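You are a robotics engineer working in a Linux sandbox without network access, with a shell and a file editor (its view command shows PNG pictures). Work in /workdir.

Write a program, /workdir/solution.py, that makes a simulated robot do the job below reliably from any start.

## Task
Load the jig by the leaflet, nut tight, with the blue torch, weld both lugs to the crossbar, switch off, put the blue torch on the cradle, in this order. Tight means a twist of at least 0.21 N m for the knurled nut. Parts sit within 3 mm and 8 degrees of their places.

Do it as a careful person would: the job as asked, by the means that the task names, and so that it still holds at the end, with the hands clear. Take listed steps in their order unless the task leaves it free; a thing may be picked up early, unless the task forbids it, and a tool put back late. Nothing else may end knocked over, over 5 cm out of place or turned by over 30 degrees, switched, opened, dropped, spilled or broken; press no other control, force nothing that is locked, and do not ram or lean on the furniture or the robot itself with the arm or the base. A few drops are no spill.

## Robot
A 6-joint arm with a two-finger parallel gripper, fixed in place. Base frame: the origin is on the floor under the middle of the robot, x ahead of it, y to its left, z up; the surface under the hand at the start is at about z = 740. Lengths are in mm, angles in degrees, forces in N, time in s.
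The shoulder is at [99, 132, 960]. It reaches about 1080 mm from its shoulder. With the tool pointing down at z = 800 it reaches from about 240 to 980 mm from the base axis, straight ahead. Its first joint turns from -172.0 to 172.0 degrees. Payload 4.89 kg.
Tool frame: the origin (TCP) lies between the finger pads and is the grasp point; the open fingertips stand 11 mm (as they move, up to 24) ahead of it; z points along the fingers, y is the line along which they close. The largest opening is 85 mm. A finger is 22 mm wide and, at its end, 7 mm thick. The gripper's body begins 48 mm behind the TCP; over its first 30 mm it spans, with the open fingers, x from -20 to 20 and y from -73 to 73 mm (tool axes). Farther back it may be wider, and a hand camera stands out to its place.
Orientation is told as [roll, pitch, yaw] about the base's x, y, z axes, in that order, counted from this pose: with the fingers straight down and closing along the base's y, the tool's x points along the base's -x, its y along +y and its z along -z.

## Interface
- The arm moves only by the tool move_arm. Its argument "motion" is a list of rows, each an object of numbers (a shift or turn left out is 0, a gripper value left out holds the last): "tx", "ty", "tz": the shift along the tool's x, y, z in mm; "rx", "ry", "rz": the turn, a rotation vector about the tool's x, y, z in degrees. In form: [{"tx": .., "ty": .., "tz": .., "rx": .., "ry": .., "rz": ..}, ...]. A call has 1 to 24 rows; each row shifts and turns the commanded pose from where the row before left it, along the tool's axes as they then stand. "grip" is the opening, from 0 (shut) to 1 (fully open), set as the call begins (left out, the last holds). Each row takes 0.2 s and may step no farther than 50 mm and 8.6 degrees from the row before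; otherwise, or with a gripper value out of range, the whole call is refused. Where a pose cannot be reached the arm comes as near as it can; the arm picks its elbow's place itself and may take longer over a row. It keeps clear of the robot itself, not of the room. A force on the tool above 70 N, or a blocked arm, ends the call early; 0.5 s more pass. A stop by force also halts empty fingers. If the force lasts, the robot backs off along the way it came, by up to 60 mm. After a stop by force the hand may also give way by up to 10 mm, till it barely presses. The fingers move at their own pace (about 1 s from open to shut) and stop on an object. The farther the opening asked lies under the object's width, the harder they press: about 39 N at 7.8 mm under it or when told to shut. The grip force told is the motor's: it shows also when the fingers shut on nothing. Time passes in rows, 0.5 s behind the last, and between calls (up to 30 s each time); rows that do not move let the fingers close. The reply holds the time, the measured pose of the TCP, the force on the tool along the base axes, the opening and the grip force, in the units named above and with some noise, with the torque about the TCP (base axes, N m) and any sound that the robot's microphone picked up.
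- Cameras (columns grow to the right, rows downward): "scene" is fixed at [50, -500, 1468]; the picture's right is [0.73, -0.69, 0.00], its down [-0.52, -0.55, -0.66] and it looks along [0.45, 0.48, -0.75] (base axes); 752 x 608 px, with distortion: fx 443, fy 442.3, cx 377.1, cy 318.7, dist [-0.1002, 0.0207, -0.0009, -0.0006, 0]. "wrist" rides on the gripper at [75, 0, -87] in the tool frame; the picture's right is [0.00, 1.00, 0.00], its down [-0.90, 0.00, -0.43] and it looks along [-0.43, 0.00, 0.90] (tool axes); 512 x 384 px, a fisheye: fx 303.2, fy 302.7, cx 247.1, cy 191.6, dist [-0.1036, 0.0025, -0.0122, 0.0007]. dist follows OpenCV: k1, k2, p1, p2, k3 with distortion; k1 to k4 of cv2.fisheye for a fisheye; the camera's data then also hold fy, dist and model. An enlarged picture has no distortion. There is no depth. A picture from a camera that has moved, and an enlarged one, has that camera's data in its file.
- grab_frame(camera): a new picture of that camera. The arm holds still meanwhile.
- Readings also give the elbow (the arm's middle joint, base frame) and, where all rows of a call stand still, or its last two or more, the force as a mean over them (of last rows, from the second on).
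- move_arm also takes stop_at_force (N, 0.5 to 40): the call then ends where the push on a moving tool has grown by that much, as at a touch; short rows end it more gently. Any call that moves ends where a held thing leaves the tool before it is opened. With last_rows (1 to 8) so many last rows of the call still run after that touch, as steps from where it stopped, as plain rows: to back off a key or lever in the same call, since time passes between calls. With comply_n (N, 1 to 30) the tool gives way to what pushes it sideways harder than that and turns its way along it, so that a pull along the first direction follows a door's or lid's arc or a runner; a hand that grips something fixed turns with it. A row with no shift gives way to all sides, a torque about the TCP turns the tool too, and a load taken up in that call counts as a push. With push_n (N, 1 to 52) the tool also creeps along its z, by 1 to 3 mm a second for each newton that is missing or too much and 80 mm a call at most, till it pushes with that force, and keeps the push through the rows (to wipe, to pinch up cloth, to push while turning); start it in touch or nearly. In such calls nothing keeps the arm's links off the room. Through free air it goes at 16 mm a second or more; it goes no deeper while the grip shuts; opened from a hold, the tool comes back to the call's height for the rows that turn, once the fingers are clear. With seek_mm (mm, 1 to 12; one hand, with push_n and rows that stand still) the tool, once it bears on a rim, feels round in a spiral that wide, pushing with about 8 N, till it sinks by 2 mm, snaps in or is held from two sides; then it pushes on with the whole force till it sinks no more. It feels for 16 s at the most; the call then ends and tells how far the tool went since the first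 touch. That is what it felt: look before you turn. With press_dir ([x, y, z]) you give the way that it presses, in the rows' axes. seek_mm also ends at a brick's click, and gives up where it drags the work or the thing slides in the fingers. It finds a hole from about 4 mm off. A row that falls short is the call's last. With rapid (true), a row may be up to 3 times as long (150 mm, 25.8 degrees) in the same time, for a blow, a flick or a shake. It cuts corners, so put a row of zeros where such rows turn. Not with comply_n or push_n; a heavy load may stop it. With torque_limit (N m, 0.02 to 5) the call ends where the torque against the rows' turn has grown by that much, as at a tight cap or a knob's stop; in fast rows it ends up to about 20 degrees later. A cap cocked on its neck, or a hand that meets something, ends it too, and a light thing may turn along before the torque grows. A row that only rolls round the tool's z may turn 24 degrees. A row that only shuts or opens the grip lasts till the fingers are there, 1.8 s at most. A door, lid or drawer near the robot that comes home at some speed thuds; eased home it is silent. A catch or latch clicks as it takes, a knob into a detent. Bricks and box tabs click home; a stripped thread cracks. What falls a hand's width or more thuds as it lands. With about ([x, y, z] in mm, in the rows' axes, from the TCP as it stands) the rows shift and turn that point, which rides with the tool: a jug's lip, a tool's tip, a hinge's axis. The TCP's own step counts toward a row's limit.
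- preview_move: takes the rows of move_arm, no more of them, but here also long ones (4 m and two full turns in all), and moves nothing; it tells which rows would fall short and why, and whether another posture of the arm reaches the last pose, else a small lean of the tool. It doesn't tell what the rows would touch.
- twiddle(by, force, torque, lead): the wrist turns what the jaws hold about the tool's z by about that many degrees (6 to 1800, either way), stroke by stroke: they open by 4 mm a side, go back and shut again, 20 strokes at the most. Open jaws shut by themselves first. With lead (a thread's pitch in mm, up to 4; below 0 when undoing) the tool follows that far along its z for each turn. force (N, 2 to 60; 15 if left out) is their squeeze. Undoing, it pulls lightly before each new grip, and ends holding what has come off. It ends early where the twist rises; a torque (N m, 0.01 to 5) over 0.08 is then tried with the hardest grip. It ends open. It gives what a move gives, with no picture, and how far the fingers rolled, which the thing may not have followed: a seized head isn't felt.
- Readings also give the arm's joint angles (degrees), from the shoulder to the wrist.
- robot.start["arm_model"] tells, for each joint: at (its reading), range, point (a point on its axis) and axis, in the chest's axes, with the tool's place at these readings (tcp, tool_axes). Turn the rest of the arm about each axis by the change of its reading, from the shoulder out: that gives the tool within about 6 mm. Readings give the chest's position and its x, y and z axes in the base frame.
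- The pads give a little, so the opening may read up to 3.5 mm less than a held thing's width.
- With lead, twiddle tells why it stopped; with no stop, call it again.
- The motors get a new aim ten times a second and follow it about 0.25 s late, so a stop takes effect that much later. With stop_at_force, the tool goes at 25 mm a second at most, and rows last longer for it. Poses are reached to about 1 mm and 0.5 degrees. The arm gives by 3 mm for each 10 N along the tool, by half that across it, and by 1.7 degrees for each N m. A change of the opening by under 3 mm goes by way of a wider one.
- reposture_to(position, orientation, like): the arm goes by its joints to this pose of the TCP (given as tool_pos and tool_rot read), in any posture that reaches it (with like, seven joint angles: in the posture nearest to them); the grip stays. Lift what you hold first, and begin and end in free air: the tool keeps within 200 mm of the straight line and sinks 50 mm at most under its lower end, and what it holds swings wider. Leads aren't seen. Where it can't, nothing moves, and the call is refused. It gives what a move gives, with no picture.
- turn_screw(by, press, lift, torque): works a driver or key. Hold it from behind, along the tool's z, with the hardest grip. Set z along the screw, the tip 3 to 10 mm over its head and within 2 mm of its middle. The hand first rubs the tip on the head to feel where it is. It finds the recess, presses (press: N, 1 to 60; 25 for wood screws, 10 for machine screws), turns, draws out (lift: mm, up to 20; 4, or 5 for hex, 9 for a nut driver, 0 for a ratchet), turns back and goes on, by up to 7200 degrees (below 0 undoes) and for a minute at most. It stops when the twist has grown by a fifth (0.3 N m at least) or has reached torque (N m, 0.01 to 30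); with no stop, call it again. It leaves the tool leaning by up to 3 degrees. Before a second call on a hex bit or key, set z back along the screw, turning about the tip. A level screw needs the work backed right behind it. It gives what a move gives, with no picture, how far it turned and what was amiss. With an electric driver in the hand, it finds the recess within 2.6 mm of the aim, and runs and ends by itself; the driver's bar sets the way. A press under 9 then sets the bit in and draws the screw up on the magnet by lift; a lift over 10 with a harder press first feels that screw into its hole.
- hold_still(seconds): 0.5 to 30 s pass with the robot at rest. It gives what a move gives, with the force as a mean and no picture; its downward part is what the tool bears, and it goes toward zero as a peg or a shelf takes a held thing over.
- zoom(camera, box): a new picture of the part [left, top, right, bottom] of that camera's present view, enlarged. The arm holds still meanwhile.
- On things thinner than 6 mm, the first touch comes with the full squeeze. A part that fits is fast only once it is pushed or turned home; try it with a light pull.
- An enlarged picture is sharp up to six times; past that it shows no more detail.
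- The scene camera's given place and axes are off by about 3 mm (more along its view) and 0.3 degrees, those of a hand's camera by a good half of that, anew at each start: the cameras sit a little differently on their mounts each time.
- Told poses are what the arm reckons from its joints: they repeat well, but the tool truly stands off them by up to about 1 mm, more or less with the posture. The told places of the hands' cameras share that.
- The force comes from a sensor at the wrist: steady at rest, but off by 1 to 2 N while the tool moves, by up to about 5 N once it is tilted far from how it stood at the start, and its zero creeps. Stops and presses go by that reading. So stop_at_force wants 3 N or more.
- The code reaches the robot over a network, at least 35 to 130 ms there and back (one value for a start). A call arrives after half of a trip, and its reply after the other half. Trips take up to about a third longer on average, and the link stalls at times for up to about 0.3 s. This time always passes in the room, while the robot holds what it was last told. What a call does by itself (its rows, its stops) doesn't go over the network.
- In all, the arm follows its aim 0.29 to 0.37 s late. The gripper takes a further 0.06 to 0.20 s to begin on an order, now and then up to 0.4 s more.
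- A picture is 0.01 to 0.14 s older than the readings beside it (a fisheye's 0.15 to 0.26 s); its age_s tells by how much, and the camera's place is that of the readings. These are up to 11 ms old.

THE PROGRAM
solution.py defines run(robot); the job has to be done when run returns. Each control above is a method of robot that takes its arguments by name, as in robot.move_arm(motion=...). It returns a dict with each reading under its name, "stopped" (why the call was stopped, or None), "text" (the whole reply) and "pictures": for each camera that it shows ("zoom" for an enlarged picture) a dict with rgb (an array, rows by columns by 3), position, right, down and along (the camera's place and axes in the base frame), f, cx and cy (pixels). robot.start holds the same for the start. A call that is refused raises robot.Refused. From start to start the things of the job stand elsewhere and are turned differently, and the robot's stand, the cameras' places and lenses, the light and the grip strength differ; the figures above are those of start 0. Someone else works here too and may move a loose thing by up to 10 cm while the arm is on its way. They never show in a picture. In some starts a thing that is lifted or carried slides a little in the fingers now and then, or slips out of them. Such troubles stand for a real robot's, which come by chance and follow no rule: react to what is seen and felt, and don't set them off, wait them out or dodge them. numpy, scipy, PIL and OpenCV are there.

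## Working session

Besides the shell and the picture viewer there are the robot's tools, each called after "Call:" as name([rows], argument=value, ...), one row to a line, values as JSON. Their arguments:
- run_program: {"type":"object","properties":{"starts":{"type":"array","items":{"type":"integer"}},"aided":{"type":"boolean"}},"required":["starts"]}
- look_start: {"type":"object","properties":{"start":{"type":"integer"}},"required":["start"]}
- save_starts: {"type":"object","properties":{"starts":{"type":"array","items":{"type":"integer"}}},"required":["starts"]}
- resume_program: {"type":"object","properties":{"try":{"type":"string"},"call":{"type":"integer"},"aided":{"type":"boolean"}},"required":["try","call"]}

Start 0 reads:
t: 0.0
tool_pos: [560.4, -9.3, 1074.2]
tool_rot: [0.0, 0.0, 0.0]
contact_force: [0.0, 0.0, 0.0]
wrist_torque: [0.0, 0.0, 0.0]
opening: 85.1
grasp_force: 0.0
joint angles: [-16.6, -0.5, 0.0, 100.6, 100.1, 90.0, -16.6]
elbow: [57.9, 8.1, 1385.0]
chest position: [-0.0, -0.1, 959.9]
chest axes: [[1.0, 0.0, 0.0], [0.0, 1.0, 0.0], [0.0, 0.0, 1.0]]
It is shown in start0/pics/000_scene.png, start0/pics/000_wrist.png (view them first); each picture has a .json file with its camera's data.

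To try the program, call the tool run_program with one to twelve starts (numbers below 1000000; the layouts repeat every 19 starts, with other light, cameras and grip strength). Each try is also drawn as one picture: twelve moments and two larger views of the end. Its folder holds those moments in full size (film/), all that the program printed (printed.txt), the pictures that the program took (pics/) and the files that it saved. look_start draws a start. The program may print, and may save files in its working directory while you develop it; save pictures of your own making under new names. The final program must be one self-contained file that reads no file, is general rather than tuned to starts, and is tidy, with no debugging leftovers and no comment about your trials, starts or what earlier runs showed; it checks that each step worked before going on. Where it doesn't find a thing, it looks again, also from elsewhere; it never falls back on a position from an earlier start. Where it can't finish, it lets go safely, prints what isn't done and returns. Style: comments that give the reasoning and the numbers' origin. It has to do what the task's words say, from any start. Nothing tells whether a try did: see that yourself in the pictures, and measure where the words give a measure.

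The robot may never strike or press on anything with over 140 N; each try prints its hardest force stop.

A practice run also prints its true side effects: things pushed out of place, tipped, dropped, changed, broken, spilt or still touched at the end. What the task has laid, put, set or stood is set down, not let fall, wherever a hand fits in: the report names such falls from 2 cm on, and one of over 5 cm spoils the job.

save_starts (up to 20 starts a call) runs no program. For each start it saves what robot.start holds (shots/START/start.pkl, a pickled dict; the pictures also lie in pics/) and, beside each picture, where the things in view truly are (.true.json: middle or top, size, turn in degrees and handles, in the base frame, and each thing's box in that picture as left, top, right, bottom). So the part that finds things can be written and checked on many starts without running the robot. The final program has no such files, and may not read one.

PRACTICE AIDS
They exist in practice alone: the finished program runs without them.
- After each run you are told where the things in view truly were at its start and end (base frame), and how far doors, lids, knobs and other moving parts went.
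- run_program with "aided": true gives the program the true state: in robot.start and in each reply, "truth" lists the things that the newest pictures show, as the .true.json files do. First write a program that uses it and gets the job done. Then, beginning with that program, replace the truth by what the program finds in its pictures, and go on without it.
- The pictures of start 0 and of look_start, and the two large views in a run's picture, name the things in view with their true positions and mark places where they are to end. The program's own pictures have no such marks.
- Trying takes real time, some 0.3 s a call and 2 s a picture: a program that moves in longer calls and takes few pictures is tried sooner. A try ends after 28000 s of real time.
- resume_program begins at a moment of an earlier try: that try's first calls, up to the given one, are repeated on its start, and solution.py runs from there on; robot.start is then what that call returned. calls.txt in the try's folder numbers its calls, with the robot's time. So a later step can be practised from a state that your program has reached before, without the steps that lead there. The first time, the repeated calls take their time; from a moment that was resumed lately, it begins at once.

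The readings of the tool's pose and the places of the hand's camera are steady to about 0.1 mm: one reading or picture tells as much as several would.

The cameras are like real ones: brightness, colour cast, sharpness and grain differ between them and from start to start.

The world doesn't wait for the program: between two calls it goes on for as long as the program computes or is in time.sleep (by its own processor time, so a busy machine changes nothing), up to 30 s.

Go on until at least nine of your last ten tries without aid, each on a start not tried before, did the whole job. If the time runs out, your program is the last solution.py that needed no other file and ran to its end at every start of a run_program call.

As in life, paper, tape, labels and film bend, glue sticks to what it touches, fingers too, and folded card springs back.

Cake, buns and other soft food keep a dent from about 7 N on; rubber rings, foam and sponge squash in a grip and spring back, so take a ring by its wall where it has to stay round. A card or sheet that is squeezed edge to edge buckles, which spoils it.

```bash
cd /workdir; ls -laR . | head -50; cat start0/pics/*.json; nproc; free -g
```

```text
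.:
total 16
drwxr-xr-x  4 agent agent 4096 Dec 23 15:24 .
drwxr-xr-x 22 root  root  4096 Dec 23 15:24 ..
drwxr-xr-x  2 agent agent 4096 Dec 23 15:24 pics
drwxr-xr-x  3 agent agent 4096 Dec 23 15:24 start0

./pics:
total 8
drwxr-xr-x 2 agent agent 4096 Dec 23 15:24 .
drwxr-xr-x 4 agent agent 4096 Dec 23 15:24 ..

./start0:
total 12
drwxr-xr-x 3 agent agent 4096 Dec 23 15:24 .
drwxr-xr-x 4 agent agent 4096 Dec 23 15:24 ..
drwxr-xr-x 2 agent agent 4096 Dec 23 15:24 pics

./start0/pics:
total 972
drwxr-xr-x 2 agent agent   4096 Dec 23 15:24 .
drwxr-xr-x 3 agent agent   4096 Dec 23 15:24 ..
-rw-r--r-- 1 agent agent    276 Jan  1  1970 000_scene.json
-rw-r--r-- 1 agent agent 663890 Jan  1  1970 000_scene.png
-rw-r--r-- 1 agent agent    269 Jan  1  1970 000_wrist.json
-rw-r--r-- 1 agent agent 308989 Jan  1  1970 000_wrist.png
{"position": [50.0, -500.0, 1468.0], "right": [0.7277, -0.6859, 0.0], "down": [-0.5157, -0.5471, -0.6593], "along": [0.4523, 0.4798, -0.7518], "f": 443.0, "cx": 377.1, "cy": 318.7, "fy": 442.3, "dist": [-0.1002, 0.0207, -0.0009, -0.0006, 0], "model": "radial", "age_s": 0.048}{"position": [485.2, -9.2, 1161.7], "right": [-0.0009, 1.0, 0.0001], "down": [0.9023, 0.0007, 0.4312], "along": [0.4312, 0.0004, -0.9023], "f": 303.2, "cx": 247.1, "cy": 191.6, "fy": 302.7, "dist": [-0.1036, 0.0025, -0.0122, 0.0007], "model": "fisheye", "age_s": 0.217}2
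               total        used        free      shared  buff/cache   available
Mem:               3           0           3           0           0           3
Swap:              0           0           0
```

View /workdir/start0/pics/000_scene.png

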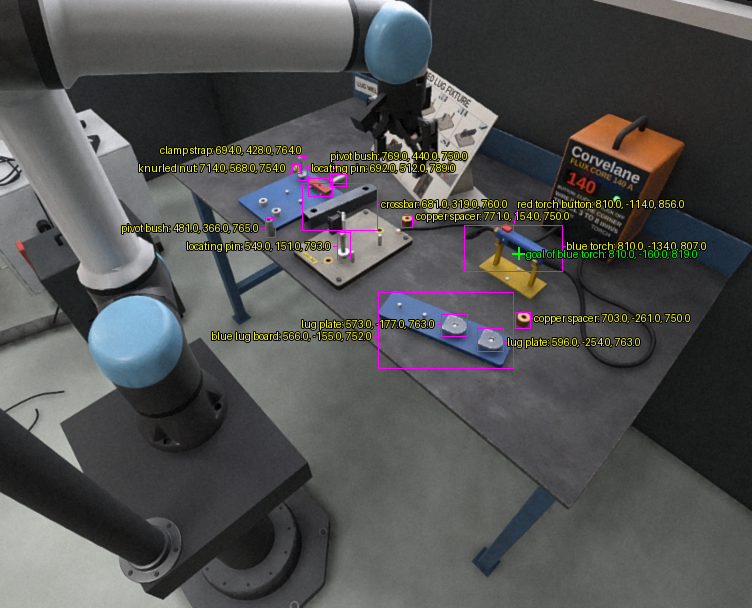

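View /workdir/start0/pics/000_wrist.png

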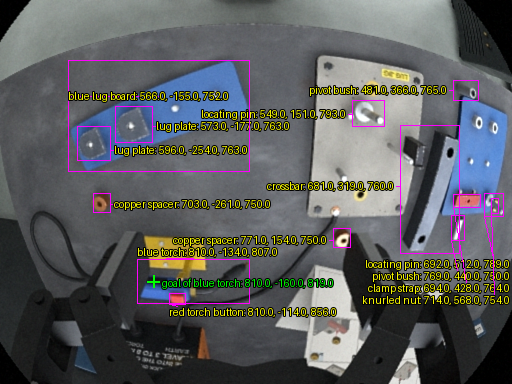

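Call:
save_starts(starts=[0,1,2,3,4,5,6,7,8,9,10,11,12,13,14,15,16,17,18])

```text
shots/0: start.pkl, pics/000_scene.true.json, pics/000_wrist.true.json
shots/1: start.pkl, pics/000_scene.true.json, pics/000_wrist.true.json
shots/2: start.pkl, pics/000_scene.true.json, pics/000_wrist.true.json
shots/3: start.pkl, pics/000_scene.true.json, pics/000_wrist.true.json
shots/4: start.pkl, pics/000_scene.true.json, pics/000_wrist.true.json
shots/5: start.pkl, pics/000_scene.true.json, pics/000_wrist.true.json
shots/6: start.pkl, pics/000_scene.true.json, pics/000_wrist.true.json
shots/7: start.pkl, pics/000_scene.true.json, pics/000_wrist.true.json
shots/8: start.pkl, pics/000_scene.true.json, pics/000_wrist.true.json
shots/9: start.pkl, pics/000_scene.true.json, pics/000_wrist.true.json
shots/10: start.pkl, pics/000_scene.true.json, pics/000_wrist.true.json
shots/11: start.pkl, pics/000_scene.true.json, pics/000_wrist.true.json
shots/12: start.pkl, pics/000_scene.true.json, pics/000_wrist.true.json
shots/13: start.pkl, pics/000_scene.true.json, pics/000_wrist.true.json
shots/14: start.pkl, pics/000_scene.true.json, pics/000_wrist.true.json
shots/15: start.pkl, pics/000_scene.true.json, pics/000_wrist.true.json
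shots/16: start.pkl, pics/000_scene.true.json, pics/000_wrist.true.json
shots/17: start.pkl, pics/000_scene.true.json, pics/000_wrist.true.json
shots/18: start.pkl, pics/000_scene.true.json, pics/000_wrist.true.json
```

```bash
cd /workdir; ls -R shots | head -30; cat shots/0/pics/*.true.json; python3 -c "
import pickle
d=pickle.load(open('shots/0/start.pkl','rb'))
for k,v in d.items():
    if k!='pictures': print(k,v)
for k,v in d['pictures'].items(): print(k,{a:(b if a!='rgb' else b.shape) for a,b in v.items()})
"; python3 -V; pip list 2>/dev/null
```

```text
shots:
0
1
10
11
12
13
14
15
16
17
18
2
3
4
5
6
7
8
9

shots/0:
pics
start.pkl

shots/0/pics:
000_scene.json
000_scene.png
000_scene.true.json
000_wrist.json
{"time_s": 0.0, "things": [{"name": "crossbar", "centre": [681.0, 319.0, 760.0], "size": [40.0, 220.0, 40.0], "yaw": -96.0, "tilt": 0, "foot_top_z": [740.0, 780.0], "box": [302, 183, 377, 230]}, {"name": "locating pin", "centre": [692.0, 512.0, 789.0], "size": [30.0, 30.0, 75.0], "yaw": 51.0, "tilt": 0, "foot_top_z": [752.0, 827.0], "box": [297, 156, 307, 180]}, {"name": "pivot bush", "centre": [769.0, 440.0, 750.0], "size": [19.0, 19.0, 50.0], "yaw": -87.0, "tilt": 90, "foot_top_z": [736.0, 763.0], "box": [330, 174, 346, 186]}, {"name": "copper spacer", "centre": [703.0, -261.0, 750.0], "size": [28.0, 28.0, 20.0], "yaw": 4.0, "tilt": 0, "foot_top_z": [740.0, 760.0], "box": [515, 312, 530, 328]}, {"name": "lug plate", "centre": [573.0, -177.0, 763.0], "size": [46.0, 44.0, 8.0], "yaw": -73.0, "tilt": 0, "foot_top_z": [759.0, 767.0], "box": [441, 314, 467, 336]}, {"name": "locating pin", "centre": [549.0, 151.0, 793.0], "size": [30.0, 30.0, 75.0], "yaw": -27.0, "tilt": 0, "foot_top_z": [756.0, 831.0], "box": [337, 232, 350, 259]}, {"name": "pivot bush", "centre":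 [481.0, 366.0, 765.0], "size": [19.0, 19.0, 50.0], "yaw": -177.0, "tilt": 0, "foot_top_z": [740.0, 790.0], "box": [265, 218, 275, 237]}, {"name": "copper spacer", "centre": [771.0, 154.0, 750.0], "size": [28.0, 28.0, 20.0], "yaw": 118.0, "tilt": 0, "foot_top_z": [740.0, 760.0], "box": [401, 215, 412, 227]}, {"name": "lug plate", "centre": [596.0, -254.0, 763.0], "size": [46.0, 44.0, 8.0], "yaw": -73.0, "tilt": 0, "foot_top_z": [759.0, 767.0], "box": [477, 328, 503, 351]}, {"name": "clamp strap", "centre": [694.0, 428.0, 764.0], "size": [84.0, 24.0, 10.0], "yaw": -90.0, "tilt": 0, "foot_top_z": [759.0, 769.0], "box": [308, 178, 332, 196]}, {"name": "knurled nut", "centre": [714.0, 568.0, 754.0], "size": [30.0, 30.0, 17.0], "yaw": -81.0, "tilt": 49, "foot_top_z": [736.0, 772.0], "box": [292, 164, 300, 173]}, {"name": "blue torch", "centre": [810.0, -134.0, 807.0], "size": [253.0, 30.0, 88.0], "yaw": -90.0, "tilt": 0, "foot_top_z": [763.0, 851.0], "box": [464, 225, 562, 271]}, {"name": "cradle", "top": [810.0, -160.0, 819.0], "size": [180.0, 60.0], "yaw": -90.0}, {"name": "red torch button", "centre": [810.0, -114.0, 856.0], "handles": [[810.0, -114.0, 860.0]], "moves": "slides", "axis": [0.0, 0.0, -1.0], "now": -0.0, "shut_open": [0.0, 4.0], "box": [501, 225, 513, 233]}, {"name": "blue lug board", "centre": [566.0, -155.0, 752.0], "size": [285.0, 80.0, 25.0], "yaw": -73.0, "tilt": 0, "foot_top_z": [740.0, 765.0], "box": [378, 292, 513, 368]}]}{"time_s": 0.0, "things": [{"name": "crossbar", "centre": [681.0, 319.0, 760.0], "size": [40.0, 220.0, 40.0], "yaw": -96.0, "tilt": 0, "foot_top_z": [740.0, 780.0], "box": [400, 125, 459, 253]}, {"name": "locating pin", "centre": [692.0, 512.0, 789.0], "size": [30.0, 30.0, 75.0], "yaw": 51.0, "tilt": 0, "foot_top_z": [752.0, 827.0],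 "box": [484, 193, 503, 216]}, {"name": "pivot bush", "centre": [769.0, 440.0, 750.0], "size": [19.0, 19.0, 50.0], "yaw": -87.0, "tilt": 90, "foot_top_z": [736.0, 763.0], "box": [451, 215, 464, 240]}, {"name": "copper spacer", "centre": [703.0, -261.0, 750.0], "size": [28.0, 28.0, 20.0], "yaw": 4.0, "tilt": 0, "foot_top_z": [740.0, 760.0], "box": [93, 193, 110, 212]}, {"name": "lug plate", "centre": [573.0, -177.0, 763.0], "size": [46.0, 44.0, 8.0], "yaw": -73.0, "tilt": 0, "foot_top_z": [759.0, 767.0], "box": [115, 106, 152, 142]}, {"name": "locating pin", "centre": [549.0, 151.0, 793.0], "size": [30.0, 30.0, 75.0], "yaw": -27.0, "tilt": 0, "foot_top_z": [756.0, 831.0], "box": [352, 100, 384, 126]}, {"name": "pivot bush", "centre": [481.0, 366.0, 765.0], "size": [19.0, 19.0, 50.0], "yaw": -177.0, "tilt": 0, "foot_top_z": [740.0, 790.0], "box": [453, 80, 478, 100]}, {"name": "copper spacer", "centre": [771.0, 154.0, 750.0], "size": [28.0, 28.0, 20.0], "yaw": 118.0, "tilt": 0, "foot_top_z": [740.0, 760.0], "box": [333, 228, 350, 247]}, {"name": "lug plate", "centre": [596.0, -254.0, 763.0], "size": [46.0, 44.0, 8.0], "yaw": -73.0, "tilt": 0, "foot_top_z": [759.0, 767.0], "box": [77, 126, 110, 160]}, {"name": "clamp strap", "centre": [694.0, 428.0, 764.0], "size": [84.0, 24.0, 10.0], "yaw": -90.0, "tilt": 0, "foot_top_z": [759.0, 769.0], "box": [453, 194, 480, 207]}, {"name": "knurled nut", "centre": [714.0, 568.0, 754.0], "size": [30.0, 30.0, 17.0], "yaw": -81.0, "tilt": 49, "foot_top_z": [736.0, 772.0], "box": [491, 198, 498, 213]}, {"name": "blue torch", "centre": [810.0, -134.0, 807.0], "size": [253.0, 30.0, 88.0], "yaw": -90.0, "tilt": 0, "foot_top_z": [763.0, 851.0], "box": [137, 259, 249, 303]}, {"name": "cradle", "top": [810.0, -160.0, 819.0], "size": [180.0, 60.0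], "yaw": -90.0}, {"name": "red torch button", "centre": [810.0, -114.0, 856.0], "handles": [[810.0, -114.0, 860.0]], "moves": "slides", "axis": [0.0, 0.0, -1.0], "now": -0.0, "shut_open": [0.0, 4.0], "box": [169, 293, 185, 304]}, {"name": "blue lug board", "centre": [566.0, -155.0, 752.0], "size": [285.0, 80.0, 25.0], "yaw": -73.0, "tilt": 0, "foot_top_z": [740.0, 765.0], "box": [68, 60, 249, 171]}]}stopped None
text t: 0.0
tool_pos: [560.4, -9.3, 1074.2]
tool_rot: [0.0, 0.0, 0.0]
contact_force: [0.0, 0.0, 0.0]
wrist_torque: [0.0, 0.0, 0.0]
opening: 85.1
grasp_force: 0.0
joint angles: [-16.6, -0.5, 0.0, 100.6, 100.1, 90.0, -16.6]
elbow: [57.9, 8.1, 1385.0]
chest position: [-0.0, -0.1, 959.9]
chest axes: [[1.0, 0.0, 0.0], [0.0, 1.0, 0.0], [0.0, 0.0, 1.0]]
t 0.0
tool_pos [560.4, -9.3, 1074.2]
tool_rot [0.0, 0.0, 0.0]
contact_force [0.0, 0.0, 0.0]
wrist_torque [0.0, 0.0, 0.0]
opening 85.1
grasp_force 0.0
joint angles [-16.6, -0.5, 0.0, 100.6, 100.1, 90.0, -16.6]
elbow [57.9, 8.1, 1385.0]
chest position [-0.0, -0.1, 959.9]
chest axes [[1.0, 0.0, 0.0], [0.0, 1.0, 0.0], [0.0, 0.0, 1.0]]
arm_model {'at': [-16.61, -0.5, 0.0, 100.6, 100.1, 90.0, -16.59], 'range': [[-170.0, 170.0], [-95.0, 112.0], [0.0, 0.0], [2.0, 164.0], [-66.0, 273.0], [-170.0, 170.0], [-175.0, 175.0]], 'point': [[60.0, 0.0, 0.0], [99.5, 132.2, 0.0], [99.5, 132.2, 0.0], [58.5, 7.8, 425.0], [428.3, -102.6, 356.2], [464.6, 19.1, 356.2], [560.4, -9.5, 256.2]], 'axis': [[0.0, 0.0, 1.0], [0.2859, 0.9583, 0.0], [0.0, 0.0, 0.0], [0.2859, 0.9583, 0.0], [-0.2859, -0.9583, 0.0], [-0.9583, 0.2859, 0.0], [0.0, 0.0, -1.0]], 'slides': [False, False, False, False, False, False, False], 'tcp': [560.4, -9.5, 114.2], 'tool_axes': [[-1.0, 0.0003, 0.0], [0.0003, 1.0, 0.0], [0.0, 0.0, -1.0]]}
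scene {'position': array([  50., -500., 1468.]), 'right': array([ 0.7277, -0.6859,  0.    ]), 'down': array([-0.5157, -0.5471, -0.6593]), 'along': array([ 0.4523,  0.4798, -0.7518]), 'f': 443.0, 'cx': 377.1, 'cy': 318.7, 'fy': 442.3, 'dist': array([-0.1002,  0.0207, -0.0009, -0.0006,  0.    ]), 'model': 'radial', 'age_s': 0.048, 'rgb': (608, 752, 3)}
wrist {'position': array([ 485.2,   -9.2, 1161.7]), 'right': array([-9.e-04,  1.e+00,  1.e-04]), 'down': array([9.023e-01, 7.000e-04, 4.312e-01]), 'along': array([ 4.312e-01,  4.000e-04, -9.023e-01]), 'f': 303.2, 'cx': 247.1, 'cy': 191.6, 'fy': 302.7, 'dist': array([-0.1036,  0.0025, -0.0122,  0.0007]), 'model': 'fisheye', 'age_s': 0.217, 'rgb': (384, 512, 3)}
Python 3.13.15
```

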